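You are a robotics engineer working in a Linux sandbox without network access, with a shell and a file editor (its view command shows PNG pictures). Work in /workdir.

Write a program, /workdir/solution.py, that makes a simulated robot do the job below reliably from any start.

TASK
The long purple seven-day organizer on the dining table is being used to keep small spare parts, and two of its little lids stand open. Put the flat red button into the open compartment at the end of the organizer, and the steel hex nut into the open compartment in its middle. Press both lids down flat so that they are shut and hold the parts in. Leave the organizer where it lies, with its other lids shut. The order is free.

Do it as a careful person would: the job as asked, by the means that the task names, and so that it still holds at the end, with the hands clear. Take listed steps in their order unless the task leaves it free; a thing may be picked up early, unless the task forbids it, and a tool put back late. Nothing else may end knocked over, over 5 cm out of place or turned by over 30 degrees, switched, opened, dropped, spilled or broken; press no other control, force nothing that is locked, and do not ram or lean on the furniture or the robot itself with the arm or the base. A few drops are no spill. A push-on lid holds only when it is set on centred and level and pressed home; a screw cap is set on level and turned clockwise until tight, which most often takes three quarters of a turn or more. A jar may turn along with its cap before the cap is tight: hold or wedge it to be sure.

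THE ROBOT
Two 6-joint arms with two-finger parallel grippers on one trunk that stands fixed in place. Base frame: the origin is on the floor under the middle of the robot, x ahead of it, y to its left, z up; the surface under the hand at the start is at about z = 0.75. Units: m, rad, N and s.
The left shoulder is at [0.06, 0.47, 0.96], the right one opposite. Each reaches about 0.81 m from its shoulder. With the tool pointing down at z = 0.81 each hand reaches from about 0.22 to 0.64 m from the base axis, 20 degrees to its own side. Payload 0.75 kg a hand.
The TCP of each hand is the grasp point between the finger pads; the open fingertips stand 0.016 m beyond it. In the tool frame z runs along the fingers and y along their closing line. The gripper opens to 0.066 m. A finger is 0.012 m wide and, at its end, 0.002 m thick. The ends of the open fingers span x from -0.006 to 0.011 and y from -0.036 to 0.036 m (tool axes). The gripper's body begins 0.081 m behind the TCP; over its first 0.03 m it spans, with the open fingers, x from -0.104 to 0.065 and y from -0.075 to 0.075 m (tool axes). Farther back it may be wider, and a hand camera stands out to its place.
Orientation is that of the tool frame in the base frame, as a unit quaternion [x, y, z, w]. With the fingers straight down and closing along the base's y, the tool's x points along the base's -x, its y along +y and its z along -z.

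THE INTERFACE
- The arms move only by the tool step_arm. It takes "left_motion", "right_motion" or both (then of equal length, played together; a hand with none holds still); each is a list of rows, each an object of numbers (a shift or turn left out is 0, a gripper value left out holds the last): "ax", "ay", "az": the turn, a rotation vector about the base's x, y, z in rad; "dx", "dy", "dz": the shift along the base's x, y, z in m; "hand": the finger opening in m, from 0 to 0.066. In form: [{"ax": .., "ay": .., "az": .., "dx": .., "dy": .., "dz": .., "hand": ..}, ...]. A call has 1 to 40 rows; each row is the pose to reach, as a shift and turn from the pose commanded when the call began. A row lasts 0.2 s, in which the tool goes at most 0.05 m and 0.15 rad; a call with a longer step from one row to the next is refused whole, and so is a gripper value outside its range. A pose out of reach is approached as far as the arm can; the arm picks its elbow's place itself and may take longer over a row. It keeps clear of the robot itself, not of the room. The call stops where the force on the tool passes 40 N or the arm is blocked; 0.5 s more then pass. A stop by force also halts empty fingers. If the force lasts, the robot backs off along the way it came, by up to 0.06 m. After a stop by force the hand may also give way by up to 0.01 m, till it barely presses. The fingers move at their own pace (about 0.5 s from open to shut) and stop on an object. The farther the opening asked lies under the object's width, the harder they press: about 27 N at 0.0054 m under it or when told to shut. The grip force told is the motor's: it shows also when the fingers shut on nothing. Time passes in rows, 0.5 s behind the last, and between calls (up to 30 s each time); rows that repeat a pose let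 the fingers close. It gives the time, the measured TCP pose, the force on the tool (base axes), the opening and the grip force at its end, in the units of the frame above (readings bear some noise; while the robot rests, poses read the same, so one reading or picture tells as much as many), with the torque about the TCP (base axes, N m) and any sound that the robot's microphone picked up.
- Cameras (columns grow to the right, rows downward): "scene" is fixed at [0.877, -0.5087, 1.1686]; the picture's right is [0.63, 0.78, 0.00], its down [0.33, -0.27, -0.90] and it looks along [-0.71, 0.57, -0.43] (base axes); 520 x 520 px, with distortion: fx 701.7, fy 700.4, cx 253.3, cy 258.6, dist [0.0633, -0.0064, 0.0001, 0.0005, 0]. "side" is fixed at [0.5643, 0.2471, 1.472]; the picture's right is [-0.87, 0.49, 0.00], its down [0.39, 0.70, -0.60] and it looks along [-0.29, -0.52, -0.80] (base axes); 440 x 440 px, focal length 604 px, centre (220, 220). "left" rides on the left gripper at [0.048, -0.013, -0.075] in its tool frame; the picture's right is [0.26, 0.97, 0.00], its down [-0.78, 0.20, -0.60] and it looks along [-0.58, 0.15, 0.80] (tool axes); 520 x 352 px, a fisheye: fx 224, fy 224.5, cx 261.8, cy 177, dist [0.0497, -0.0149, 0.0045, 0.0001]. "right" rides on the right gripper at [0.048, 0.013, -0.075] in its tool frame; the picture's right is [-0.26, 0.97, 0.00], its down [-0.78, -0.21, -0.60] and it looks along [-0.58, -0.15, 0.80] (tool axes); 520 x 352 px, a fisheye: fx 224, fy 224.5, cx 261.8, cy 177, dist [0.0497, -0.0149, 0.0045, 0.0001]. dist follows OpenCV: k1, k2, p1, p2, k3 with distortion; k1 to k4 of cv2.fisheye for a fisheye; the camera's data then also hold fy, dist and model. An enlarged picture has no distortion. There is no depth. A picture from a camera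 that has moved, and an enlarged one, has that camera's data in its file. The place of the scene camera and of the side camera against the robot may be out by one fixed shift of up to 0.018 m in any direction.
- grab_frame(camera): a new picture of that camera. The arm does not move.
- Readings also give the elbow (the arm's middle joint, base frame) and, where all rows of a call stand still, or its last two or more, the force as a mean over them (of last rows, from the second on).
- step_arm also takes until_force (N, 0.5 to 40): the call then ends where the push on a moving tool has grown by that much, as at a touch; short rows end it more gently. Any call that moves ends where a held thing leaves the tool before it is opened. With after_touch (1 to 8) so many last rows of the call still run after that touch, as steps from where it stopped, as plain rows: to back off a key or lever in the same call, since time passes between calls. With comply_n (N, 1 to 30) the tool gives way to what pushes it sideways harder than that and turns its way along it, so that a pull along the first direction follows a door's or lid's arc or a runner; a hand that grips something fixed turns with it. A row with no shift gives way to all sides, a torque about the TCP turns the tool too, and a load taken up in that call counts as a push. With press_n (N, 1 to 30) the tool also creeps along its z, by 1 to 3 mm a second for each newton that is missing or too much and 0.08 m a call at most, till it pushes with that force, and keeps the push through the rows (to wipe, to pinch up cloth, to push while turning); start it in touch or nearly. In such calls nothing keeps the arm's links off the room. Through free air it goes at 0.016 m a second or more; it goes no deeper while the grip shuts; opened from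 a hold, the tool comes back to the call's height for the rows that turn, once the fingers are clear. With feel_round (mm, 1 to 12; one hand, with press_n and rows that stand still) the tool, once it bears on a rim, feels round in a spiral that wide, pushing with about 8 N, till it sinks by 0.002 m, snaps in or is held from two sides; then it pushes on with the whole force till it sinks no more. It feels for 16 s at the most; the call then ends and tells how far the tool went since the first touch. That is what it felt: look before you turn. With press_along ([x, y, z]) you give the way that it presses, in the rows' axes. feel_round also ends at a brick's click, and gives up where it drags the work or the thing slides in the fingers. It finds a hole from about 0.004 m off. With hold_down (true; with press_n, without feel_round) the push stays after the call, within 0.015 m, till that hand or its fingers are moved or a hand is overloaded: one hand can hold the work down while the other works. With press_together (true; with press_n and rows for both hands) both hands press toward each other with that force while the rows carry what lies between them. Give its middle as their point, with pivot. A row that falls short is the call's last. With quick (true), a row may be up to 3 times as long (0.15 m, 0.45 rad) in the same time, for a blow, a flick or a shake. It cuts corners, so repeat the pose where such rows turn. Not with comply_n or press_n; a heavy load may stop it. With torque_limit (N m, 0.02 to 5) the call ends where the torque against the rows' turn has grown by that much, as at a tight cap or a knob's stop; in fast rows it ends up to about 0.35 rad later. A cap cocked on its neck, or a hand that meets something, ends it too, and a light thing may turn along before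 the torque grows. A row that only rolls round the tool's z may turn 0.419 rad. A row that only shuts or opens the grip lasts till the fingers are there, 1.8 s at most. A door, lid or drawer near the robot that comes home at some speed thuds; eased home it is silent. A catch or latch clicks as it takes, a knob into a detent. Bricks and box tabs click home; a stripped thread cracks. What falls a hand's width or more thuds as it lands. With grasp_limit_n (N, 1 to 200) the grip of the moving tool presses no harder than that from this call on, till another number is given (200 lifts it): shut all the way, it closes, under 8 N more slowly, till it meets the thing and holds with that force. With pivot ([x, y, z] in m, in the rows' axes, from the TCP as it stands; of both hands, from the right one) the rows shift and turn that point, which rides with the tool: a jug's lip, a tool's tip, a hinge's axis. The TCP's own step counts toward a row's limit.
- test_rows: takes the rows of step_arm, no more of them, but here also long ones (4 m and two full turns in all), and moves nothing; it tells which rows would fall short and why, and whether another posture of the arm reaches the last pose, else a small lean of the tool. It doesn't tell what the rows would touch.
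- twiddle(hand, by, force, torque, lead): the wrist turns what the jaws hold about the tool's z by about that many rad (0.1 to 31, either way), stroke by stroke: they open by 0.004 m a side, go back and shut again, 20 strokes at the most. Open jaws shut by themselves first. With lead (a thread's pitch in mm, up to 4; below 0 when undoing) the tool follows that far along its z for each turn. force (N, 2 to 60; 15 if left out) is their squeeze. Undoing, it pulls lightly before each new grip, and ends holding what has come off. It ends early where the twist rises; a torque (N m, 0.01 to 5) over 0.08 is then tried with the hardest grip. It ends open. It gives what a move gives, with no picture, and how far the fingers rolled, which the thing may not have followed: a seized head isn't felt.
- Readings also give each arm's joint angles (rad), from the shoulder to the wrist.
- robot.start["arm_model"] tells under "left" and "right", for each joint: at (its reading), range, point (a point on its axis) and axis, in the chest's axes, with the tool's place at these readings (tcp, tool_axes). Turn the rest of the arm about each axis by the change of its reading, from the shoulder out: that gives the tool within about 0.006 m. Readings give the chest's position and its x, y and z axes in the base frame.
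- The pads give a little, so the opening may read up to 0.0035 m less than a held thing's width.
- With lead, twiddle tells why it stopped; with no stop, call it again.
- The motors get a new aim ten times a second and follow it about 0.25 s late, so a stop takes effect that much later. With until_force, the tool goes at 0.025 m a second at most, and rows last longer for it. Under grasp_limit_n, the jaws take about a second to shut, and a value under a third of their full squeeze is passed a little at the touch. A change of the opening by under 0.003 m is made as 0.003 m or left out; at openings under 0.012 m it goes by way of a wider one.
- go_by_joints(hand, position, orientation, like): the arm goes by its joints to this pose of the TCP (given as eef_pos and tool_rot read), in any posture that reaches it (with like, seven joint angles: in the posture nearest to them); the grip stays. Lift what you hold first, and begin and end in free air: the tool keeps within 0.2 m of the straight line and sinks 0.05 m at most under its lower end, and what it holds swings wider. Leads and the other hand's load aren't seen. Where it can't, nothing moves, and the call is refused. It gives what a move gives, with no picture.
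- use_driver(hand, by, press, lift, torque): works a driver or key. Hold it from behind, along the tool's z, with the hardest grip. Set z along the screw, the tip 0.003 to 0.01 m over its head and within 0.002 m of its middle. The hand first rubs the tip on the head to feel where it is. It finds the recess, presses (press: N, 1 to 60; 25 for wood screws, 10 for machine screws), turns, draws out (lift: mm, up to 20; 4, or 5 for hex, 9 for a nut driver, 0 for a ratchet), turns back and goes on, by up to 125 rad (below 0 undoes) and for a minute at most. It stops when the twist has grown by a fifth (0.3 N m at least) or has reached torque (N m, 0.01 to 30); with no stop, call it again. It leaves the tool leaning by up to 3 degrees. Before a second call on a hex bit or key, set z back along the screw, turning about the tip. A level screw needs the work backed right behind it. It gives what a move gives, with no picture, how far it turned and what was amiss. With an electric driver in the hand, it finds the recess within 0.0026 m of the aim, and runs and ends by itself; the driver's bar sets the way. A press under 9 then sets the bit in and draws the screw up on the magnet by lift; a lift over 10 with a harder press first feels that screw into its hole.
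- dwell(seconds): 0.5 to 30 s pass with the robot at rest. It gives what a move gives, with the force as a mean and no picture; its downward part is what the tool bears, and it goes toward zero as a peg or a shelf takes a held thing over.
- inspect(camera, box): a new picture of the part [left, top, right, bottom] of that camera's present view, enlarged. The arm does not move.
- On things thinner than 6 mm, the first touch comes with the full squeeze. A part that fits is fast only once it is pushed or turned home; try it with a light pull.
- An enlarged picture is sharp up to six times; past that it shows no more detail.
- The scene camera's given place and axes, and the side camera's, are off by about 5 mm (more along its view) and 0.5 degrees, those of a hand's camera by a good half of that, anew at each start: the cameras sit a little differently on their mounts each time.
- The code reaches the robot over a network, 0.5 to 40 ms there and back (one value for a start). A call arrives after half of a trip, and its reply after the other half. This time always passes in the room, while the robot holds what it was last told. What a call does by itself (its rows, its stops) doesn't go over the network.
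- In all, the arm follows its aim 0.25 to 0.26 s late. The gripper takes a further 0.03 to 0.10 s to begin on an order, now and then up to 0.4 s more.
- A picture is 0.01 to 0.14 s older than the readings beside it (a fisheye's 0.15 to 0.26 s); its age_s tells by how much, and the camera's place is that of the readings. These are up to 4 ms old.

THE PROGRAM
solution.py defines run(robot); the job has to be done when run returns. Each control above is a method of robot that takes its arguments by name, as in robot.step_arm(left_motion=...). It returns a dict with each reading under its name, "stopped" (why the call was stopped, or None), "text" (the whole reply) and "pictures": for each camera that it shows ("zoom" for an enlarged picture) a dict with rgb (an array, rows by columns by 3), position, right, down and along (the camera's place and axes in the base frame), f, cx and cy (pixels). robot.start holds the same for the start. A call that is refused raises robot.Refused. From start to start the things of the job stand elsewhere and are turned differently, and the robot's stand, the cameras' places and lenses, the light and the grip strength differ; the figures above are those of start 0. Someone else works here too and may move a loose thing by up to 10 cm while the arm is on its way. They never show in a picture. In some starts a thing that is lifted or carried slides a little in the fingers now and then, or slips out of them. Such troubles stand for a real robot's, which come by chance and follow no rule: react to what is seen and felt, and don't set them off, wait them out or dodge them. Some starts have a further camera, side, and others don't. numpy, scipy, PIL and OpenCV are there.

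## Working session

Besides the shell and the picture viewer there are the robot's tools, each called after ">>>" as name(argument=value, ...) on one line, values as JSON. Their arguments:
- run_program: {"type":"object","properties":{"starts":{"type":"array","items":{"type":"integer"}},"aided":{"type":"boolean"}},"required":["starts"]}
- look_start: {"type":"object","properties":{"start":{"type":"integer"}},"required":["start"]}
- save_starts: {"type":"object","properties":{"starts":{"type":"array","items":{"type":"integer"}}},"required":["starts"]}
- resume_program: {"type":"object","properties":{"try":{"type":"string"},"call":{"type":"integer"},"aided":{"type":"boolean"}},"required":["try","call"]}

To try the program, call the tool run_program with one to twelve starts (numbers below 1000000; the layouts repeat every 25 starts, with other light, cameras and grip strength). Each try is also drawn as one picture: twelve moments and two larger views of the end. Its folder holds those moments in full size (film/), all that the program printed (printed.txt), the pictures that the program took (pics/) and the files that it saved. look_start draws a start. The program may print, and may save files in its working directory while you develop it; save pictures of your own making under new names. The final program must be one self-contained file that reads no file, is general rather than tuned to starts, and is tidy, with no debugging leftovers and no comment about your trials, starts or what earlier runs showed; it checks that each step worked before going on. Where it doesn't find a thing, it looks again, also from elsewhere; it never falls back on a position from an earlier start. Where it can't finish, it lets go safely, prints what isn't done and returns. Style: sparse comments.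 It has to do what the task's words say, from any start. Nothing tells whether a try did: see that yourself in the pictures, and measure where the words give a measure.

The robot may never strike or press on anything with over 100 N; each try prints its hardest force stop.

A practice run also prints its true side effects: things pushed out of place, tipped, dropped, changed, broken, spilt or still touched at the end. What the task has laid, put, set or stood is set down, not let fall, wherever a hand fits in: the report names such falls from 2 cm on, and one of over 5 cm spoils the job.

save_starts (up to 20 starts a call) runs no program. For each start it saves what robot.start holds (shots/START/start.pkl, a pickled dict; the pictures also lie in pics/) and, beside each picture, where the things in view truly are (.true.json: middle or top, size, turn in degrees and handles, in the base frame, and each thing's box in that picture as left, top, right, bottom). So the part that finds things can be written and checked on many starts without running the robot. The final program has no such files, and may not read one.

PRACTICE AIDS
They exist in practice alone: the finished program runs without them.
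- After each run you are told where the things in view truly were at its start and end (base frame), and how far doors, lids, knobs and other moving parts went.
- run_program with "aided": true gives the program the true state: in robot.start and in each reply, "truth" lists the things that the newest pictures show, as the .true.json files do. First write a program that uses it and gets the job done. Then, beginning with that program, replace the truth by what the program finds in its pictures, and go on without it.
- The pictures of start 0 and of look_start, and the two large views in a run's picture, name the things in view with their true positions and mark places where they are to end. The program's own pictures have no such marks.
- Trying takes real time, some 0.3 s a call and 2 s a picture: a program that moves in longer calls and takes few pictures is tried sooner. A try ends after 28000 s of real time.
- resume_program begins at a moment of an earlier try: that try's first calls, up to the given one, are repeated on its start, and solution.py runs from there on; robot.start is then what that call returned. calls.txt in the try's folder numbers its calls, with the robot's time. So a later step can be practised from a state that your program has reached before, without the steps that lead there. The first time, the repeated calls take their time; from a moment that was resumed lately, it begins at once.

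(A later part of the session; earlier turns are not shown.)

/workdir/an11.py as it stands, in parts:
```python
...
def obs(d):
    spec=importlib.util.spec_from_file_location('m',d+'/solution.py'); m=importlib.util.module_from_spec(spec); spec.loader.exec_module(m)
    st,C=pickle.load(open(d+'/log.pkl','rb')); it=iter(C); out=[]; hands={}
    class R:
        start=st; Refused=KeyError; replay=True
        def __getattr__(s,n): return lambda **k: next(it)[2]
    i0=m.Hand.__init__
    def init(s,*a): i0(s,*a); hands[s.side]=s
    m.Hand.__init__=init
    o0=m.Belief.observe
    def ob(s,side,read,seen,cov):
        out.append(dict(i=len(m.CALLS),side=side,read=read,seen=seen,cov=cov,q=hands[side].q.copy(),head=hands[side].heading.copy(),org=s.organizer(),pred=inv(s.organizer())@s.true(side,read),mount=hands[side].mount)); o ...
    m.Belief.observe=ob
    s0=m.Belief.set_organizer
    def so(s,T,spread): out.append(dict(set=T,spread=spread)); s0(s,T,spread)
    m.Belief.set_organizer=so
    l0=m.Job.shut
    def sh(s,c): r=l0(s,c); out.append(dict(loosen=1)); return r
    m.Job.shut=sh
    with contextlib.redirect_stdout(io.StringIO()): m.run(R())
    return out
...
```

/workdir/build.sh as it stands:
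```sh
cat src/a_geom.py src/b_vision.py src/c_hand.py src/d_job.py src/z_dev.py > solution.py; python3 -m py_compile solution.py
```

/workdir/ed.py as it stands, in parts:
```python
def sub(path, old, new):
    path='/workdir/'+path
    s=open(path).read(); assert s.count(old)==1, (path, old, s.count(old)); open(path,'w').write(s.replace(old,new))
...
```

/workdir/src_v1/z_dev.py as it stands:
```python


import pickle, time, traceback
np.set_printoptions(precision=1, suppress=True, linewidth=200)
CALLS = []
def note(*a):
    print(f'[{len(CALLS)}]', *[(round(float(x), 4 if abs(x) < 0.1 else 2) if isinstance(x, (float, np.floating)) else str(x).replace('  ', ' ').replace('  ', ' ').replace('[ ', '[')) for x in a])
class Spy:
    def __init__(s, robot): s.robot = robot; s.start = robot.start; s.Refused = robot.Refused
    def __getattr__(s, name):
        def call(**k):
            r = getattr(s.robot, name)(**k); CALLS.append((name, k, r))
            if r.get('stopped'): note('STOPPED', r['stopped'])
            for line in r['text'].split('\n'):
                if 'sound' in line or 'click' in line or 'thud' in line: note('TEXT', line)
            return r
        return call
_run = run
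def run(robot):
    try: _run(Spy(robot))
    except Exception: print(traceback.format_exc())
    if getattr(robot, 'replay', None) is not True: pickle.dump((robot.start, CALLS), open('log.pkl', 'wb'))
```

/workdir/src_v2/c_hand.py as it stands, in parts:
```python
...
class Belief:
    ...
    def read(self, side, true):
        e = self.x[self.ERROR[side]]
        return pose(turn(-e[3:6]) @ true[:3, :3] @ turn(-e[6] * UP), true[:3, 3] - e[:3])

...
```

```bash
cd /workdir && cat src/c_hand.py
```

```text
# ---------------------------------------------------------------- the arms

class Belief:
    """Kalman filter over the organizer's place (x, y, z, yaw) and each arm's reading errors."""
    ERRORS = {'left': slice(4, 16), 'right': slice(16, 28)}  # six joint offsets, then a shift and a turn

    def __init__(self):
        errors = np.r_[np.array([0.5, 0.35, 0.3, 3, 2, 3.5]) * DEG, [2 * MM] * 3, [0.3 * DEG] * 3]
        self.x = np.zeros(28)
        self.cov = np.diag(np.square(np.r_[np.ones(4), errors, errors]))

    def organizer(self, x=None):
        x = self.x if x is None else x
        return pose(turn(x[3] * UP), x[:3])

    def set_organizer(self, T, spread):
        self.x[:4] = *T[:3, 3], np.arctan2(T[1, 0], T[0, 0])
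        self.cov[:4] = self.cov[:, :4] = 0
        self.cov[:4, :4] = np.diag(np.square(spread))

    def loosen_organizer(self, shift, yaw):
        self.cov[:4, :4] += np.diag(np.square([shift, shift, 0, yaw]))

    def moved(self, side, way):
        shift, angle = norm(way[:3]), norm(way[3:])
        grow = np.repeat([0, 0, 0.3 * MM + 0.008 * shift + 0.8 * MM * angle, (0.2 + 1.5 * shift + 0.25 * angle) * DEG], 3)
        self.cov[self.ERRORS[side], self.ERRORS[side]] += np.diag(np.square(grow))

    def observe(self, hand, seen, cov):
        """seen is the hand's tip frame as measured in the organizer's frame."""
        def residual(x):
            return untwist(inv(seen) @ inv(self.organizer(x)) @ hand.tip_with(x[self.ERRORS[hand.side]]))

        miss, J = slopes(residual, self.x)
        noise = cov + np.diag(np.square([0.15 * MM] * 3 + [0.2 * DEG] * 3))
        if miss @ np.linalg.solve(J @ self.cov @ J.T + noise, miss) > 30:
            note('outlier', miss / MM)
            self.loosen_organizer(norm(miss[:3]), norm(miss[3:]))
            self.moved(hand.side, np.r_[0.2, np.zeros(5)])
        x = self.x
        for _ in range(3):
            miss, J = slopes(residual, x)
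            gain = self.cov @ J.T @ inv(J @ self.cov @ J.T + noise)
            x = self.x - gain @ (miss + J @ (self.x - x))
        self.x, self.cov = x, self.cov - gain @ J @ self.cov


class Hand:
    """One arm. Poses are those of the tip frame; commands lead them by each joint's friction."""
    JOINTS = [0, 1, 3, 4, 5, 6]
    SHOULDER = 1
    STRETCH = 0.590  # farthest from shoulder to wrist at which the arm still steers well
    STIFFNESS = np.array([250, 250, 330, 100, 100, 100])  # N m / rad
    SAG = np.array([0, -0.027, -0.0065, 0, 0, 0])  # rad
    FRICTION = np.array([0.002, 0.021, 0.007, 0.002, 0.0025, 0.0025])  # rad

    def __init__(self, robot, side, belief):
        self.robot, self.side, self.belief = robot, side, belief
        self.outward = 1 if side == 'left' else -1
        model, chest = robot.start['arm_model'][side], np.array(robot.start['chest position'])
        self.at = np.array(model['at'])[self.JOINTS]
        self.limits = np.array(model['range'])[self.JOINTS]
        self.points = np.array(model['point'])[self.JOINTS] + chest
        self.axes = np.array(model['axis'])[self.JOINTS]
        self.axes /= norm(self.axes, axis=1)[:, None]
        R = Rotation.from_matrix(np.array(model['tool_axes']).T).as_matrix()
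        self.home = pose(R, chest + model['tcp'] + R @ TIP)
        self.wrist = apply(inv(self.home), self.points[4])
        self.take(robot.start)
        self.heading = np.zeros(6)
        self.sag, self.friction = np.zeros(6), np.zeros(6)  # learnt per joint, beyond SAG and FRICTION
        self.lag_cov = np.diag(np.square([0.003] * 12 + [3 * MM] * 3 + [0.005] * 3))
        self.command = self.fk(self.q + 0.7 * self.lead(self.q, self.heading))[0]
        self.fisheye = View(robot.start['pictures'][side])
        self.mount, self.mount_share = inv(self.read) @ self.fisheye.pose, 0.0
        self.part, self.held = None, None  # the part in the fingers, and its pose in the tip frame
        self.clicked = False

    def fk(self, q):
        T, axes, points = np.eye(4), [], []
        for axis, point, angle in zip(self.axes, self.points, q - self.at):
            axes.append(T[:3, :3] @ axis)
            points.append(apply(T, point))
            R = turn(axis * angle)
            T = T @ pose(R, point - R @ point)
        T = T @ self.home
        return T, np.vstack([np.cross(axes, T[:3, 3] - np.array(points)).T, np.array(axes).T])

    def ik(self, goal, q, stiffness=0.2, locked=()):
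        """stiffness weighs a radian of turn against a metre; a low one lets the tool lean instead."""
        q, weight = np.array(q, float), np.r_[1, 1, 1, [stiffness] * 3]
        for _ in range(25):
            T, J = self.fk(q)
            J = J * weight[:, None]
            J[:, list(locked)] = 0
            step = np.linalg.solve(J.T @ J + 1e-6 * np.eye(6), J.T @ (gap(T, goal) * weight))
            q += step * min(1, 0.3 / (np.abs(step).max() + 1e-12))
            q[2] = max(q[2], 0.35)
            if np.abs(step).max() < 1e-5:
                break
        return q

    def take(self, reply):
        self.reply = reply
        q = np.array(reply[self.side + '_joint angles'])[self.JOINTS]
        T, J = self.fk(q)
        miss = reply[self.side + '_eef_pos'] - apply(T, -TIP)
        self.q = q + np.linalg.solve(J[:3].T @ J[:3] + 0.01 * np.eye(6), J[:3].T @ miss)
        self.read = self.fk(self.q)[0]
        self.opening = reply[self.side + '_gripper_width']

    @property
    def errors(self):
        return self.belief.x[Belief.ERRORS[self.side]]

    @property
    def tip(self):
        return self.tip_with(self.errors)

    def tip_with(self, errors):
        T = self.fk(self.q + errors[:6])[0]
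        return pose(turn(errors[9:]) @ T[:3, :3], T[:3, 3] + errors[6:9])

    def in_model(self, T):
        """The pose that the true joint angles must give for the tips to be at T."""
        return pose(turn(-self.errors[9:]) @ T[:3, :3], T[:3, 3] - self.errors[6:9])

    def stretch(self, T):
        return norm(apply(self.in_model(T), self.wrist) - self.points[1])

    def reaches(self, T):
        if not 0.25 < self.stretch(T) < self.STRETCH:
            return False
        goal = self.in_model(T)
        q = self.ik(goal, self.at)
        return bool(norm(gap(self.fk(q)[0], goal)) < 0.002 and q[4] > 0.25
                    and (q > self.limits[:, 0] + 0.2).all() and (q < self.limits[:, 1] - 0.2).all())

    def lead(self, q, heading):
        """How far a joint's command must lead it; the shoulder's share grows with its load."""
        load = np.ones(6)
        load[self.SHOULDER] = norm((apply(self.fk(q)[0], self.wrist) - self.points[1])[:2]) / 0.55
        return load * self.SAG + self.sag + heading * (load * self.FRICTION + self.friction).clip(0)

    def learn(self, before, wanted):
        """Kalman step on the joints' sag and friction, and on the commanded pose, which no reading tells."""
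        self.lag_cov[:6, :6] += np.eye(6) * (0.0002 + 0.0005 * norm(self.q - before)) ** 2
        went = (self.heading * (self.q - before) > 0.0015) | (np.abs(wanted - before) > 0.0015)
        miss = self.ik(self.command, self.q) - self.q - self.lead(self.q, self.heading)
        to_joints = inv(self.fk(self.q)[1])
        H = np.c_[np.eye(6), np.diag(self.heading), -to_joints[:, :3], -to_joints[:, 3:] @ self.read[:3, :3]][went]
        gain = self.lag_cov @ H.T @ inv(H @ self.lag_cov @ H.T + np.eye(len(H)) * 0.0035 ** 2)
        sag, friction, offset = (gain @ miss[went]).reshape(3, 6)
        self.sag, self.friction = self.sag + sag, self.friction + friction
        self.command = shifted(self.command @ pose(turn(offset[3:])), offset[:3])
        self.lag_cov -= gain @ H @ self.lag_cov
        note('learn', offset / MM, self.sag / MM, self.friction / MM, level=2)

    def call(self, control, **arguments):
        reply = getattr(self.robot, control)(**arguments)
        self.clicked |= 'click' in str(reply.get('heard'))
        return reply

    def send(self, commands, opening=None):
        """Plays commanded poses, with rows put in where a step would be too long."""
        tcp = pose(p=-TIP)
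        poses = [self.command]
        for T in commands:
            last = poses[-1]
            way = gap(last @ tcp, T @ tcp)
            count = int(max(norm(way[:3]) / 0.045, norm(way[3:]) / 0.14)) + 1
            poses += [between(last, T, (k + 1) / count) for k in range(count)]
        for first in range(1, len(poses), 40):
            before, batch = self.read, poses[first:first + 40]
            rows = [dict(zip(('dx', 'dy', 'dz', 'ax', 'ay', 'az'), map(float, gap(self.command @ tcp, T @ tcp))))
                    for T in batch]
            if opening is not None:
                rows = [dict(row, hand=float(opening)) for row in rows]
            self.take(self.call('step_arm', **{self.side + '_motion': rows}))
            self.belief.moved(self.side, gap(before, self.read))
            self.command = batch[-1]
            if self.reply['stopped']:
                self.command = self.read
                self.heading[:] = 0
                self.lag_cov[12:, 12:] += np.diag(np.square([0.015] * 3 + [0.04] * 3))
                raise Trouble(f'the {self.side} arm was stopped: {self.reply["stopped"]}')

    def move(self, goals, speed=0.1, opening=None, fine=False, touching=False):
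        """Straight moves through the goals. A fine move leans the tool a little rather than reverse the shoulder."""
        path, last, offsets = [], self.in_model(self.tip), self.errors[:6]
        for goal in map(self.in_model, goals):
            way = gap(last, goal)
            count = int(max(norm(way[:3]) / (0.2 * speed), norm(way[3:]) / 0.11)) + 1
            path += [between(last, goal, (k + 1) / count) for k in range(count)]
            last = goal
        q, anchor, before, commands = self.q, self.q.copy(), self.q, []
        for T in path:
            ahead = self.ik(T, q + offsets, 0.03 if fine else 0.2) - offsets
            if fine and -0.02 < (ahead - q)[self.SHOULDER] * self.heading[self.SHOULDER] < 0:
                ahead = self.ik(T, q + offsets, 0.03, [self.SHOULDER]) - offsets
            q = ahead
            turned = np.abs(q - anchor) > 0.0006
            self.heading[turned], anchor[turned] = np.sign(q - anchor)[turned], q[turned]
            commands.append(self.fk(q + self.lead(q, self.heading))[0])
        self.send(commands + commands[-1:] * 2, opening)
        note('move', self.side, len(commands), 'miss', gap(goals[-1], self.tip)[:3] / MM, 'lag', (self.ik(self.command, self.q) - self.q) / MM, 'F', self.reply[self.side + '_contact_force'], 'st', self.stretch(self.tip), level=1)
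        if not touching:
            self.learn(before, q)

    def settle(self, goal, tolerance, tries=2):
        for _ in range(tries):
            if norm(gap(self.tip, goal)[:3]) > tolerance:
                self.move([goal], 0.03, fine=True)

    def rise(self, height, opening=None):
        self.move([shifted(self.tip, height * UP)], 0.04, opening)

    def bear_down(self, q, force):
        """Each joint leads its angle in q by its share of a downward force, so that the tips don't drag."""
        torque = -force * self.fk(q)[1][2]
        self.heading = np.where(np.abs(torque) > 0.05 * force, np.sign(torque), self.heading)
        self.send([self.fk(q + self.lead(q, self.heading) + torque / self.STIFFNESS)[0]] * 3)
        note('bear', force, 'dq', (self.q - q) / MM, 'lag', (self.ik(self.command, self.q) - self.q) / MM, 'off', gap(self.fk(q)[0], self.read)[:3] / MM, self.reply[self.side + '_contact_force'], self.reply[self.side + '_moment'], self.clicked)

    def touch_down(self, goal):
        """Down to the goal, and on until the table bears the tips."""
        self.move([shifted(goal, -2 * MM * UP)], 0.02, fine=True, touching=True)
        for _ in range(3):
            height = self.read[2, 3]
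            self.bear_down(self.q, 3)
            if height - self.read[2, 3] < 0.7 * MM:
                break

    def grip(self, opening):
        self.send([self.command] * 4, opening)

    def picture(self, region=None):
        if region is None:
            view = View(self.call('grab_frame', camera=self.side)['pictures'][self.side])
        else:
            view = View(self.call('inspect', camera=self.side, box=[int(v) for v in region])['pictures']['zoom'])
        note('pic', region, gap(self.read @ self.mount, view.pose)[3:] / DEG, view.lens['f'], view.lens['cx'], view.lens['cy'], level=2)
        view.pose = self.tip @ self.mount
        view.screens = [apply(inv(self.mount), f) for f in fingers(self.opening)]
        return view

    def close_up(self, point):
        """An enlarged picture of a few centimetres about the point."""
        lens, C = self.fisheye, apply(inv(self.tip @ self.mount), point)
        half = np.clip(lens.lens['f'] * 0.035 / norm(C), 40, 80)
        centre = lens.pixels(C).clip(half, np.array(lens.rgb.shape[1::-1]) - half)
        return self.picture(np.r_[centre - half, centre + half])

    def calibrate(self):
        """Finds the camera's place against the fingers."""
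        if self.mount_share > 0.95:
            return
        view, given = self.picture((160, 70, 360, 210)), self.mount
        view.screens = []
        for offset in sorted(itertools.product((0, -4 * MM, 4 * MM), repeat=3), key=norm):
            mount, share = fit_mount(view, shifted(given, offset), self.opening)
            if share > max(0.5, self.mount_share):
                self.mount, self.mount_share = mount, share
            if share > 0.95:
                break
        note('mount', self.side, self.mount[:3, 3] / MM, self.mount_share)
```

```bash
cd /workdir && sed -n 1,320p src/d_job.py
```

```text
# ---------------------------------------------------------------- the job

def leaning(yaw, lean_x, lean_y):
    """The tool pointing down, turned by yaw, its tips then swung toward x and y (degrees)."""
    return turn(np.array([lean_y, -lean_x, 0]) * DEG) @ turn(yaw * DEG * UP) @ DOWN


def at_height(T, z):
    return shifted(T, (z - T[2, 3]) * UP)


@functools.lru_cache(64)
def gripper_points(opening):
    return np.vstack([wire(s, 1.5 * MM) for s in blades(opening)]
                     + [wire(s, 12 * MM) for s in fingers(opening)[2:] + GRIPPER_BODY])


def hand_points(opening, part=None, held=None):
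    return np.vstack([gripper_points(opening)] + ([apply(held, part.rim())] if part else []))


def seat(R, points, cell, spare=1.5 * MM):
    """Lowest pose of the tips, in the organizer's frame, that keeps the points off the cell's walls."""
    P = points @ R.T
    for z in np.arange(CELL_FLOOR + 0.5 * MM - P[:, 2].min(), 0.1, 0.5 * MM):
        height = P[:, 2] + z
        sunk, beside = P[height < 24.5 * MM], P[height < LID_TOP + 0.5 * MM]
        if not len(sunk):
            return None
        by_lid = (height < 0.082) & (np.abs(P[:, 1]) < 0.025)
        lid_room = 23.5 * MM + (height[by_lid] - HINGE[2]).clip(0) * np.tan((LID_OPEN - 90) * DEG) - P[by_lid, 0]
        low = np.array([-21 * MM - sunk[:, 0].min(),
                        max(-16.5 * MM - sunk[:, 1].min(), -19.2 * MM - beside[:, 1].min())])
        high = np.array([min(21 * MM - sunk[:, 0].max(), lid_room.min()),
                         min(16.5 * MM - sunk[:, 1].max(), 19.2 * MM - beside[:, 1].max())])
        if (high - low).min() >= 2 * spare:
            return pose(R, cell_middle(cell) + np.r_[(low + high) / 2, z])


class Job:
    WIDE = (130, 0, 400, 270)
    SPREAD = [8 * MM] * 3 + [3 * DEG] * 3
    CARRY = 25 * MM
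    FRONT = -70 * MM  # a lane along the organizer's front

    def __init__(self, robot):
        self.robot, self.belief = robot, Belief()
        self.hands = [Hand(robot, side, self.belief) for side in ('left', 'right')]
        self.lids, self.lost, self.troubled = None, True, False
        self.button = Part('red button', 21.2 * MM, 4 * MM)
        self.nut = Part('hex nut', 19 * MM, 10 * MM, hole=10 * MM)

    @property
    def frame(self):
        return self.belief.organizer()

    def local(self, T):
        return inv(self.frame) @ T

    def cell_under(self, place):
        x, y, _ = self.local(place)[:3, 3]
        cell = round(y / PITCH) + MIDDLE
        return cell if -34 * MM < x < 24 * MM and 0 <= cell < 7 else None

    # -- looking

    def search_organizer(self, view, lid_sets):
        best = (250, None, None)
        for place, lids in spot_organizer(view, np.array([0.48, 0, TABLE_Z]), 0.4, np.arange(0, 360, 6) * DEG, lid_sets):
            seen, _, share, count = fit_organizer(view, np.eye(4), inv(place) @ view.pose, lids,
                                                  [0.02, 0.02, 0.01, 0.02, 0.02, 0.1], (10, 6, 4, 3))
            if share > 0.7 and count > best[0]:
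                best = (count, place @ inv(seen), lids)
        return best[1:]

    def overviews(self):
        fixed = [camera for camera in ('scene', 'side') if camera in self.robot.start['pictures']]
        for camera in fixed:
            yield View(self.robot.grab_frame(camera=camera)['pictures'][camera])
        for hand in self.hands:
            self.park(hand)
        for camera in fixed:
            yield View(self.robot.grab_frame(camera=camera)['pictures'][camera])
        for hand in self.hands:
            self.use(hand)
            for x, y, lean in ((0.42, 0.1, 20), (0.45, 0.25, 20), (0.40, 0.0, 30)):
                hand.move([pose(leaning(0, lean, 0), (x, hand.outward * y, TABLE_Z + 0.22))], opening=WIDE_OPEN)
                hand.calibrate()
                yield hand.picture()

    def find_organizer(self):
        sets = [self.lids] if self.lids else [[LID_OPEN * (k in (MIDDLE, end)) for k in range(7)] for end in (6, 0)]
        for view in self.overviews():
            place, lids = self.search_organizer(view, sets)
            if place is not None:
                self.belief.set_organizer(at_height(place, TABLE_Z), [0.012, 0.012, 0.012, 0.7 * DEG])
                self.lids, self.lost = lids, False
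                return True
        raise Trouble('the organizer was not found')

    def look(self, hand, region=WIDE, needed=False):
        """A picture from the hand; where it shows the organizer, the hand's pose is corrected by it."""
        view = hand.picture(region)
        screens = list(view.screens)
        if hand.part:
            view.screens.append(apply(inv(hand.mount) @ hand.held, box((-12, 12), (-12, 12), (0, 10))))
        guess = self.local(hand.tip)
        fit = fit_organizer(view, guess, hand.mount, self.lids, self.SPREAD, (12, 8, 6, 4, 3))
        starts = []
        if fit[2] < 0.8:
            starts += [shifted(guess, [x * MM, y * MM, 0]) for x, y in itertools.product((0, -9, 9), repeat=2)]
        if region is None:
            yaws = self.belief.x[3] + np.arange(-30, 31, 3) * DEG
            starts += [inv(place) @ hand.tip for place, _ in
                       spot_organizer(view, self.frame[:3, 3], 0.26, yaws, [self.lids])[:2]]
        for start in starts:
            other = fit_organizer(view, start, hand.mount, self.lids, self.SPREAD)
            if other[2] > fit[2] + 0.06 and other[3] > (150 if norm(gap(guess, start)[:3]) > 0.02 else 50):
                fit = other
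        seen, cov, share, count = fit
        note('look', hand.side, 'share', share, count, 'jump', gap(guess, seen)[:3] / MM, gap(guess, seen)[3:] / DEG, 'tip', seen[:3, 3] / MM)
        view.screens = screens
        if share > (0.55 if norm(gap(guess, seen)[:3]) < 4 * MM else 0.65) and count > 90:
            self.belief.observe(hand, seen, cov)
            view.pose = hand.tip @ hand.mount
        elif needed and region:
            return self.look(hand, None, needed)
        elif needed:
            self.lost = True
            raise Trouble('the organizer was not seen where it was expected')
        return view

    def cover(self):
        return [apply(self.frame, s) for s in walls() + organizer(self.lids)[1:]]

    def find(self, part, view, middle, half):
        """The part's pose on the level square about middle, or None."""
        spread = [3 * MM, 3 * MM, 3 * MM, 1e-4, 1e-4, 0.15 if part.hole else 1e-4]
        cover = self.cover()
        for score, place in part.spot(view, middle, half):
            fits = [part.fit(view, place @ pose(turn(yaw * DEG * UP)), spread, cover)
                    for yaw in ((0, 20, 40) if part.hole else (0,))]
            place, share, count = max(fits, key=lambda f: f[2])
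            note('find', part.name, score, share, count, self.local(place)[:3, 3] / MM)
            if (score > 0.1 and share > 0.7 and count > 30) or (part.missed and score > 0.4 and count > 24):
                return place
        return None

    def search(self, hand, part, view):
        """Looks for the part on the table and on the lids, making sure of it in an enlarged picture."""
        for middle, half in (([-0.1, self.local(hand.tip)[1, 3], 0], 0.22), (LID_TOP * UP, 0.14)):
            for _, place in part.spot(view, apply(self.frame, middle), half)[:3]:
                if middle[2] and self.cell_under(place) is None:
                    continue
                place = self.find(part, hand.close_up(place[:3, 3]), place[:3, 3], 0.012)
                if place is not None:
                    return place
        return None

    def survey(self, part):
        """Looks for the part from one place after another."""
        last = self.local(part.place)[1, 3] if part.place is not None else 0.9 * cell_middle(part.cell)[1] - 0.03
        part.place = None
        spots = [(-0.06, np.clip(last, -0.12, 0.12), 0)]
        spots += [(x, last + y, 0) for y in (0, 0.14, -0.14) for x in (-0.13, -0.04)]
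        spots += [(0.04, last, 0), (0.04, last - 0.1, 70), (0.04, last + 0.1, -70), (-0.19, last, 0)]
        for k, (x, y, yaw) in enumerate(spots):
            spot = apply(self.frame, [x, y, 0.17])
            hand = min(self.hands, key=lambda h: norm(spot - h.points[1]))
            goal = self.least_lean(hand, spot, yaw)
            if hand.reaches(goal):
                self.travel(hand, goal, WIDE_OPEN)
                hand.calibrate()
                part.place = self.search(hand, part, self.look(hand, None, needed=k == 0))
                if part.place is not None:
                    return True
        part.missed = True
        return False

    # -- moving

    def obstacles(self):
        """The organizer, and room for whatever stands behind it, in the organizer's frame."""
        return [planes(s) for s in organizer(self.lids) + [box((95, 400), (-400, 400), (0, 90))]]

    def room(self, T, points, obstacles=None):
        return clearance(obstacles or self.obstacles(), apply(self.local(T), points))

    def in_lane(self, T):
        return shifted(T, min(0, self.FRONT - self.local(T)[0, 3]) * self.frame[:3, 0])

    def travel(self, hand, goal, opening=None, speed=0.12):
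        """To the goal by the lowest way that is free; a part is carried low."""
        self.use(hand)
        start, obstacles = hand.tip, self.obstacles()
        points = hand_points(max(hand.opening, opening or 0), hand.part, hand.held)
        need = min(12 * MM, 0.7 * self.room(start, points), 0.7 * self.room(goal, points))
        levels = np.r_[[self.CARRY, 0.038] if hand.part else [], np.arange(0.045, 0.16, 0.015)] + self.frame[2, 3]
        for level, detour in itertools.product(levels, (False, True)):
            ends = [at_height(T, max(level, T[2, 3])) for T in (start, goal)]
            lane = [self.in_lane(T) for T in ends] * detour
            way = [start, ends[0], *lane, ends[1], goal]
            way = [A for A, B in zip(way, way[1:]) if norm(gap(A, B)) > 1e-4] + [goal]
            if all(self.room(between(A, B, t), points, obstacles) > need
                   for A, B in zip(way, way[1:]) for t in np.linspace(0, 1, 16)):
                break
        note('travel', hand.side, (level - self.frame[2, 3]) / MM, detour, need / MM, level=1)
        hand.move(way[1:] or way, speed, opening)

    def park(self, hand):
        goal = pose(DOWN, (0.30, hand.outward * 0.33, TABLE_Z + 0.22))
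        if norm(gap(hand.tip, goal)[:3]) > 0.04:
            low = max(0, TABLE_Z + 0.11 - hand.tip[2, 3])
            hand.move([shifted(hand.tip, low * UP), goal], 0.12)

    def use(self, hand):
        for other in self.hands:
            if other is not hand:
                self.park(other)

    def least_lean(self, hand, spot, yaw=0, spare=2 * MM):
        """A pose of the tips at spot that leans away from the shoulder no more than the reach asks."""
        out = (spot - hand.points[1])[:2]
        for lean in range(0, 56, 2):
            T = pose(self.frame[:3, :3] @ leaning(yaw, *(lean * self.frame[:2, :2].T @ out / norm(out))), spot)
            if hand.stretch(T) < hand.STRETCH - spare:
                break
        return T

    # -- picking

    def plan_grasp(self, hand, part, place):
        """Cheapest (cost, pose, opening, way up) with both fingertips level on the surface beside the part."""
        own = np.arctan2(place[1, 0], place[0, 0]) / DEG + 30 if part.hole else 0
        out = place[:2, 3] - hand.points[1, :2]
        outward = np.arctan2(out[1], out[0]) / DEG
        options = []
        for step, lean in itertools.product(range(0, 360, 10), range(0, 48, 4)):
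            twisted = abs((own + step - outward + 180) % 360 - 180)
            skew = abs((step + 30) % 60 - 30) if part.hole else 0
            R = turn((own + step) * DEG * UP) @ leaning(0, lean, 0)
            low = 5 * MM * R[:, 0]
            T = pose(R, place[:3, 3] - [*(low[:2] * min(1, lean / 30)), low[2]])
            if twisted < 130 and max(hand.stretch(shifted(T, z * UP)) for z in (0, 0.05)) < hand.STRETCH:
                cost, width = lean + 0.1 * twisted + (40 + skew) * (skew > 0), part.width + 3 * MM * (skew > 0)
                for gape, spare, extra in ((14, 4, 0), (8, 4, 12), (8, 2, 40), (8, 0, 80)):
                    options += [(cost + extra + slant, T, width + gape * MM, way, spare * MM)
                                for way, slant in ((UP, 0), (R[:, 2] / R[2, 2], 10))]
        obstacles = self.obstacles()
        for cost, T, opening, way, spare in sorted(options, key=lambda o: o[0]):
            P = hand_points(opening)
            P = P[apply(T, P)[:, 2] > place[2, 3] + 7 * MM]
            if all(self.room(shifted(T, z * way), P, obstacles) > spare for z in (0, 0.008, 0.016, 0.024, 0.05)) \
                    and hand.reaches(T):
                return cost, T, opening, way
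        return None

    def refit(self, hand, part):
        place = self.find(part, hand.close_up(part.place[:3, 3]), part.place[:3, 3], 0.02)
        if place is None:
            raise Trouble(f'the {part.name} is not where it was seen')
        part.place = place

    def pick(self, hand, part):
        def plan():
            found = self.plan_grasp(hand, part, part.place)
            if found is None:
                raise Trouble(f'the {hand.side} hand cannot get at the {part.name}')
            return found[1:]

        def above(height):
            return pose(grasp[:3, :3], part.place[:3, 3] + offset + height * way)

        grasp, opening, way = plan()
        self.travel(hand, shifted(grasp, 0.05 * way), opening)
        hand.calibrate()
        self.look(hand)
        self.refit(hand, part)
        grasp, opening, way = plan()
        offset = grasp[:3, 3] - part.place[:3, 3]
        hand.move([above(0.045), above(0.018)], 0.05, opening)
        self.look(hand)
        self.refit(hand, part)
        for _ in range(3):
            if norm(gap(hand.tip, above(hand.tip[2, 3] - grasp[2, 3]))[:2]) > 6 * MM:
                hand.move([at_height(hand.tip, grasp[2, 3] + 0.018), above(0.018)], 0.04)
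            hand.move([above(6 * MM)], 0.03, fine=True)
            hand.settle(above(5 * MM), 1.6 * MM)
            hand.touch_down(above(0))
            self.refit(hand, part)
            miss = gap(above(0), hand.tip)
            note('down', miss[:3] / MM, 'in tip', apply(inv(hand.tip), part.place[:3, 3]) / MM, 'lean', grasp[:3, 2] / DEG)
            if norm(miss[:2]) < 3.5 * MM and miss[2] < 3 * MM:
                break
        hand.grip(0.0)
        note('grip', hand.opening, hand.reply[hand.side + '_finger_force'])
        hand.part, hand.held = part, inv(hand.tip) @ part.place
        hand.held[1, 3] = 0
        if part.hole and hand.opening < part.width + 0.5 * MM:
            skew = np.arctan2(hand.held[1, 1], hand.held[1, 0])
            hand.held = hand.held @ pose(turn(((skew + 30 * DEG) % (60 * DEG) - 30 * DEG) * UP))
        hand.move([shifted(hand.tip, 0.018 * way)], 0.04)
        self.check_hold(hand)

    def check_hold(self, hand):
        """Measures how the part sits in the fingers, where it may have slid."""
        part = hand.part
        if hand.opening < part.width - 6 * MM:
            raise Trouble(f'the {part.name} is not in the fingers')
        view, best = hand.close_up(hand.tip[:3, 3]), (hand.held, 0.6)
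        spread = [2 * MM] * 3 + [0.07, 0.07, 0.15 if part.hole else 1e-4]
        slides = sorted(itertools.product((0, -3, 3, -6, 6), (0, 3, 6, -3), (0, -4, 4)), key=norm)
        for x, z, pitch in slides:
            guess = hand.tip @ twist(np.array([x * MM, 0, z * MM, 0, pitch * 5 * DEG, 0])) @ hand.held
            place, share, count = part.fit(view, guess, spread, self.cover())
            held = inv(hand.tip) @ place
            if share > best[1] and count > 20 and abs(apply(held, part.height / 2 * UP)[1]) < 2.5 * MM:
                best = (held, share)
            if best[1] > 0.8:
```

```bash
cd /workdir && sed -n 320,610p src/d_job.py; cat src/z_dev.py
```

```text
            if best[1] > 0.8:
                break
        hand.held = best[0]
        part.place = hand.tip @ hand.held
        note('held', hand.opening, best[1], (x, z, pitch), hand.held[:3, 3] / MM, hand.held[:3, 2] / DEG)

    # -- placing

    def plan_seat(self, hand, part, held):
        """Cheapest (cost, pose in the organizer's frame); where they can, the fingers close across the organizer."""
        points = hand_points(part.width + 3 * MM, part, held)
        options = []
        across = itertools.product((90, -90), range(-4, 40, 4), range(-36, 40, 4))
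        aslant = [(-hand.outward * yaw, lean * np.cos(a * DEG), -hand.outward * lean * np.sin(a * DEG))
                  for yaw, a, lean in itertools.product((30, 45, 60, 75), (35, 45, 55), range(32, 64, 4))]
        for yaw, lean_x, lean_y in itertools.chain(across, aslant):
            R = leaning(yaw, lean_x, lean_y)
            if hand.stretch(self.frame @ pose(R, cell_middle(part.cell) + 0.02 * UP)) < hand.STRETCH:
                T = seat(R, points, part.cell)
                if T is not None:
                    fall = apply(T @ held, part.height / 2 * UP)[2] - part.height / 2 - CELL_FLOOR
                    tilt = np.arccos((T @ held)[2, 2].clip(-1, 1)) / DEG
                    twisted = (self.frame @ T)[1, 0] * hand.outward < 0
                    options.append((2 * fall / MM + 40 * (fall > 17 * MM) + 0.3 * np.hypot(lean_x, lean_y)
                                    + 0.2 * tilt + 6 * twisted + 6 * (lean_x < 4) + 15 * (abs(yaw) < 90), T))
        body = np.vstack([wire(s, 0.01) for s in GRIPPER_BODY])
        for cost, T in sorted(options, key=lambda o: o[0]):
            if self.room(self.frame @ T, body) > 8 * MM and apply(T, body)[:, 2].min() > 0.03 \
                    and hand.reaches(self.frame @ T):
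                return cost, T
        return None

    def plan_both(self, hand, part, place):
        grasp = self.plan_grasp(hand, part, place)
        placing = grasp and self.plan_seat(hand, part, inv(grasp[1]) @ place)
        return grasp[0] + placing[0] if placing else np.inf

    def put(self, hand, part):
        def aim(R, height):
            """The pose over the seat with the lowest point at this height, or the seat itself."""
            points = hand_points(part.width + 3 * MM, part, hand.held)
            T = seat(R, points, part.cell)
            if T is None:
                raise Trouble(f'the {part.name} does not fit in as it is held')
            return self.frame @ at_height(T, max(T[2, 3], height - (points @ R.T)[:, 2].min()))

        plan = self.plan_seat(hand, part, hand.held)
        if plan is None:
            raise Trouble(f'the {hand.side} hand cannot reach the compartment')
        R = plan[1][:3, :3]
        note('seat', plan[1][:3, 3] / MM, R[:, 2] / DEG)
        for _ in range(3):
            before = self.frame
            self.travel(hand, shifted(aim(R, self.CARRY), self.FRONT * self.frame[:3, 0]), speed=0.08)
            self.look(hand, None, needed=True)
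            self.check_hold(hand)
            if norm(gap(before, self.frame)[:3]) < 0.02:
                break
        over = aim(R, LID_TOP + 9 * MM)
        hand.move([shifted(over, -0.058 * self.frame[:3, 0])], 0.04)
        self.look(hand, needed=True)
        over = aim(R, LID_TOP + 9 * MM)
        hand.move([shifted(over, -0.045 * self.frame[:3, 0]), over], 0.05)
        for height, tolerance in ((LID_TOP + 3 * MM, 1.5 * MM), (21 * MM, 1.2 * MM), (0, None)):
            for _ in range(3):
                self.look(hand, needed=True)
                self.check_hold(hand)
                goal = aim(self.local(hand.tip)[:3, :3], height)
                miss = gap(hand.tip, goal)[:3]
                note('step', height / MM, miss / MM)
                if norm(miss[:2]) > 0.015:
                    raise Trouble('the organizer has moved')
                if height > LID_TOP or norm(miss[:2]) < 2.5 * MM:
                    break
                hand.move([at_height(goal, hand.tip[2, 3])], 0.02, fine=True, touching=not tolerance)
            hand.move([goal], 0.025, fine=True, touching=not tolerance)
            if tolerance:
                hand.settle(goal, tolerance)
        self.look(hand, needed=True)
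        self.check_hold(hand)
        x, y, z = self.local(part.place)[:3, 3] - cell_middle(part.cell)
        note('part at', np.array([x, y, z]) / MM, 'miss', gap(goal, hand.tip)[:3] / MM)
        if abs(x) > 13 * MM or abs(y) > 8 * MM or z > 23 * MM:
            raise Trouble(f'the {part.name} did not go down into the compartment')
        hand.grip(part.width + 3 * MM)
        hand.part = None
        hand.move([shifted(hand.tip, d * UP) for d in (0.004, 0.035)], 0.03)

    def over_cell(self, hand, cell):
        return self.least_lean(hand, apply(self.frame, cell_middle(cell) + [0.005, 0, 0.1]))

    def is_inside(self, hand, part):
        for again in (False, True):
            if again:
                self.travel(hand, self.over_cell(hand, part.cell), WIDE_OPEN)
            view = self.look(hand, needed=True)
            place = self.find(part, view, apply(self.frame, cell_middle(part.cell) + CELL_FLOOR * UP), 0.014)
            if place is not None and self.cell_under(place) == part.cell:
                return True
        return False

    def set_down(self, hand, goal):
        """Sets the held part on the table, the tips at goal."""
        part = hand.part
        self.travel(hand, shifted(goal, 0.02 * UP), speed=0.08)
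        self.look(hand)
        hand.move([shifted(goal, 6 * MM * UP)], 0.03, fine=True)
        hand.touch_down(goal)
        hand.grip(part.width + 12 * MM)
        hand.part, part.place = None, hand.tip @ hand.held
        hand.rise(0.05)

    def free_places(self, hand):
        """Level poses in front of the organizer at which the hand can set its part down."""
        other = self.nut if hand.part is self.button else self.button
        points, obstacles = hand_points(hand.part.width + 12 * MM), self.obstacles()
        for x, y, yaw in itertools.product((-0.08, -0.11, -0.14), np.arange(-0.12, 0.13, 0.04), range(0, 360, 20)):
            place = self.frame @ pose(turn(yaw * DEG * UP), (x, y, 0))
            goal = place @ inv(hand.held)
            if place[0, 3] > 0.37 and (other.place is None or norm((other.place - place)[:2, 3]) > 0.06) \
                    and goal[0, 0] < -0.3 and self.room(goal, points, obstacles) > 0.012:
                yield place, goal

    def put_back(self, hand, taker=None):
        """Sets the held part down close by, or else where the taker reaches it well."""
        def cost(option):
            place, goal = option
            if taker is None:
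                return norm(gap(hand.tip, goal) * [1, 1, 1, 0.1, 0.1, 0.1])
            return max(norm((place[:3, 3] - h.points[1])[:2]) for h in self.hands) + 0.01 * norm(gap(hand.tip, goal))

        for place, goal in sorted(self.free_places(hand), key=cost):
            if hand.reaches(shifted(goal, 0.03 * UP)) and (not taker or self.plan_both(taker, hand.part, place) < np.inf):
                return self.set_down(hand, goal)
        if taker:
            raise Trouble(f'there is no place to hand the {hand.part.name} over')
        goal = self.in_lane(hand.tip)
        lowest = apply(goal, hand_points(hand.opening, hand.part, hand.held))[:, 2].min()
        self.set_down(hand, shifted(goal, (self.frame[2, 3] - lowest) * UP))

    def recover(self):
        """Frees the hands after a step has failed: a held part is set down, and they rise."""
        for hand in self.hands:
            hand.grip(None)
            if hand.part and hand.opening < hand.part.width - 6 * MM:
                hand.part.place, hand.part = hand.tip @ hand.held, None
            if hand.part:
                if self.cell_under(hand.tip) is not None:
                    hand.rise(max(0, 0.038 - self.local(hand.tip)[2, 3]))
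                self.put_back(hand)
            elif hand.tip[2, 3] < TABLE_Z + 0.09:
                hand.rise(TABLE_Z + 0.1 - hand.tip[2, 3])

    def stow(self, part):
        """One go at getting the part into its compartment; True once it is there."""
        if self.lost:
            self.find_organizer()
        if not self.survey(part):
            raise Trouble(f'the {part.name} was not found')
        if self.cell_under(part.place) == part.cell:
            return True
        costs = [self.plan_both(hand, part, part.place) for hand in self.hands]
        note('costs', part.name, np.array(costs))
        if min(costs) == np.inf:
            hand, taker = sorted(self.hands, key=lambda h: (self.plan_grasp(h, part, part.place) or [np.inf])[0])
            self.pick(hand, part)
            self.put_back(hand, taker)
            return False
        hand = self.hands[int(np.argmin(costs))]
        self.pick(hand, part)
        self.put(hand, part)
        return self.is_inside(hand, part) or not self.survey(part)

    # -- lids

    def finger_at(self, cell, x, z, R):
        """The shut fingers with their lowest corner at x and z, over the middle line of the cell's lid."""
        P = np.vstack(blades(0)) @ R.T
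        corner = P[np.argmin(P @ (UP + 0.15 * self.frame[:3, 0]))]
        return pose(R, apply(self.frame, cell_middle(cell) + [x, 0, z]) - corner)

    def on_lid(self, cell, angle, R):
        """The shut fingers on the lid at this angle; on the flat lid they stand over the front wall."""
        x, _, z = HINGE + turn([0, angle * DEG, 0]) @ [-44 * MM, 0, LID_TOP - HINGE[2]]
        return self.finger_at(cell, x, z, R)

    def behind_lid(self, hand, cell, spare):
        for x in np.arange(0.046, 0.08, 0.002):
            spot = apply(self.frame, cell_middle(cell) + [x + 6 * MM, 0, 0.066])
            T = self.finger_at(cell, x, 0.066, self.least_lean(hand, spot, spare=spare)[:3, :3])
            if self.room(T, hand_points(0), [planes(lid(cell, LID_OPEN))]) > 7 * MM:
                break
        return T

    def gauge_lid(self, hand, cell):
        """Finds how far open a failed go has left the lid."""
        view = hand.picture(self.WIDE)

        def share(angle):
            self.lids[cell] = angle
            return fit_organizer(view, self.local(hand.tip), hand.mount, self.lids, self.SPREAD)[2]

        self.lids[cell] = max((5, 25, 45, 65, 85, LID_OPEN), key=share)

    def shut(self, cell, go):
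        """Draws the lid over with the shut fingers and presses it until it clicks."""
        if any(hand.clicked for hand in self.hands):
            return True
        if self.lost:
            self.find_organizer()
        hand = min(self.hands, key=lambda h: norm(apply(self.frame, cell_middle(cell)) - h.points[1]))
        spare = (2 + 12 * go) * MM  # a more bent arm can press harder
        self.travel(hand, self.over_cell(hand, cell), 0.0)
        if self.lids[cell] != LID_OPEN:
            self.gauge_lid(hand, cell)
        self.look(hand, None, needed=True)
        self.travel(hand, shifted(self.behind_lid(hand, cell, spare), 0.028 * UP), speed=0.06)
        self.look(hand)
        goal = self.behind_lid(hand, cell, spare)
        hand.move([goal], 0.04)
        self.look(hand)
        R = goal[:3, :3]
        note('lid', hand.side, R[:, 2] / DEG)
        self.lids[cell] = 18
        hand.move([self.finger_at(cell, self.local(hand.tip)[0, 3] - 0.036, 0.073, R)]
                  + [self.on_lid(cell, angle, R) for angle in range(70, 10, -10)], 0.04, touching=True)
        self.look(hand, needed=True)
        goal = self.on_lid(cell, 8, R)
        hand.move([goal], 0.03)
        hand.settle(goal, 1.2 * MM)
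        self.lids[cell] = 6
        self.look(hand, needed=True)
        goal = self.on_lid(cell, 0, hand.tip[:3, :3])
        hand.move([goal], 0.02, fine=True, touching=True)
        note('touch', gap(goal, hand.tip)[:3] / MM)
        self.lids[cell] = 0
        q = hand.q
        for force in range(4, 60, 4):
            hand.bear_down(q, force)
            if hand.clicked:
                break
        self.look(hand)
        note('pressed', gap(goal, hand.tip)[:3] / MM)
        self.belief.loosen_organizer(2 * MM, 0.5 * DEG)
        hand.rise(0.05)
        self.look(hand)
        return hand.clicked

    def attempt(self, step, tries):
        """Repeats a step until it reports success; after a trouble the hands are freed first."""
        for go in range(tries):
            try:
                if self.troubled:
                    self.recover()
                    self.troubled = False
                if step(go):
                    return True
            except (Trouble, self.robot.Refused) as trouble:
                print('Trouble:', trouble)
                self.troubled = True
        return False

    def withdraw(self):
        for hand in self.hands:
            self.park(hand)
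        return True

    def run(self):
        if self.attempt(lambda _: self.find_organizer(), 2):
            self.nut.cell, self.button.cell = MIDDLE, 6 if self.lids[6] else 0
            for part in (self.button, self.nut):
                if not self.attempt(lambda _: self.stow(part), 10):
                    print(f'Not done: the {part.name} is not in its compartment, and the lid is left open.')
                    continue
                for hand in self.hands:
                    hand.clicked = False
                if not self.attempt(lambda go: self.shut(part.cell, go), 4):
                    print(f'Not done: the lid over the {part.name} has not clicked shut.')
        else:
            print('Not done: the organizer was not found, and nothing was put in.')
        if not self.attempt(lambda _: self.withdraw(), 4):
            print('Not done: the hands are not clear.')


def run(robot):
    Job(robot).run()



import pickle, time, traceback
np.set_printoptions(precision=1, suppress=True, linewidth=200)
CALLS = []
NOTES = []
def note(*a, level=0):
    NOTES.append(' '.join([f'{"  " * level}[{len(CALLS)}]'] + [str(round(float(x), 4 if abs(x) < 0.1 else 3 if abs(x) < 1 else 2)) if isinstance(x, (float, np.floating)) else ' '.join(str(x).split()).replace('[ ', '[') for x in a]))
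class Spy:
    def __init__(s, robot): s.robot = robot; s.start = robot.start; s.Refused = robot.Refused
    def __getattr__(s, name):
        def call(**k):
            r = getattr(s.robot, name)(**k); CALLS.append((name, k, r))
            if r.get('stopped'): note('STOPPED', r['stopped'])
            if r.get('heard'): note('HEARD', r['heard'])
            return r
        return call
_run = run
def run(robot):
    try: _run(Spy(robot))
    except Exception: print(traceback.format_exc()); note('CRASH', traceback.format_exc())
    if getattr(robot, 'replay', None) is not True:
        pickle.dump((robot.start, CALLS), open('log.pkl', 'wb'))
        open('notes.txt', 'w').write('\n'.join(NOTES) + '\n')
```

```bash
cd /workdir && cp -r src src_v3 && cat ed.py && cat > final.py <<'EOF'
import re
text = ''.join(open(f'src/{n}.py').read() for n in ('a_geom', 'b_vision', 'c_hand', 'd_job'))
text = re.sub(r'(?m)^ *note\(.*\n', '', text)
text = re.sub(r'\n+(# -{20,})', r'\n\n\n\1', text).rstrip() + '\n'
open('solution.py', 'w').write(text)
EOF
python3 final.py && python3 -m py_compile solution.py && awk 'length > 120 {print FILENAME":"NR": "length": "$0}' solution.py; python3 -m pyflakes solution.py; python3 -m pycodestyle --max-line-length=120 solution.py; grep -n "note\b" solution.py; wc solution.py; python3 -c "import numpy; print(numpy.__version__, issubclass(numpy.linalg.LinAlgError, ValueError))"
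```

```text
def sub(path, old, new):
    path='/workdir/'+path
    s=open(path).read(); assert s.count(old)==1, (path, old, s.count(old)); open(path,'w').write(s.replace(old,new))
def between(path, a, b, new):
    path='/workdir/'+path
    s=open(path).read(); assert s.count(a)==1,(a,s.count(a)); i=s.index(a); j=s.index(b,i+1); open(path,'w').write(s[:i]+new+s[j:])
solution.py:472: 122:         grow = np.repeat([0, 0, 0.3 * MM + 0.008 * shift + 0.8 * MM * angle, (0.2 + 1.5 * shift + 0.25 * angle) * DEG], 3)
solution.py:777: 121:         for place, lids in spot_organizer(view, np.array([0.48, 0, TABLE_Z]), 0.4, np.arange(0, 360, 6) * DEG, lid_sets):
solution.py:1150: 122:             if hand.reaches(shifted(goal, 0.03 * UP)) and (not taker or self.plan_both(taker, hand.part, place) < np.inf):
 1299  7692 60167 solution.py
2.3.5 True
python3.13: No module named pyflakes
python3.13: No module named pycodestyle
```

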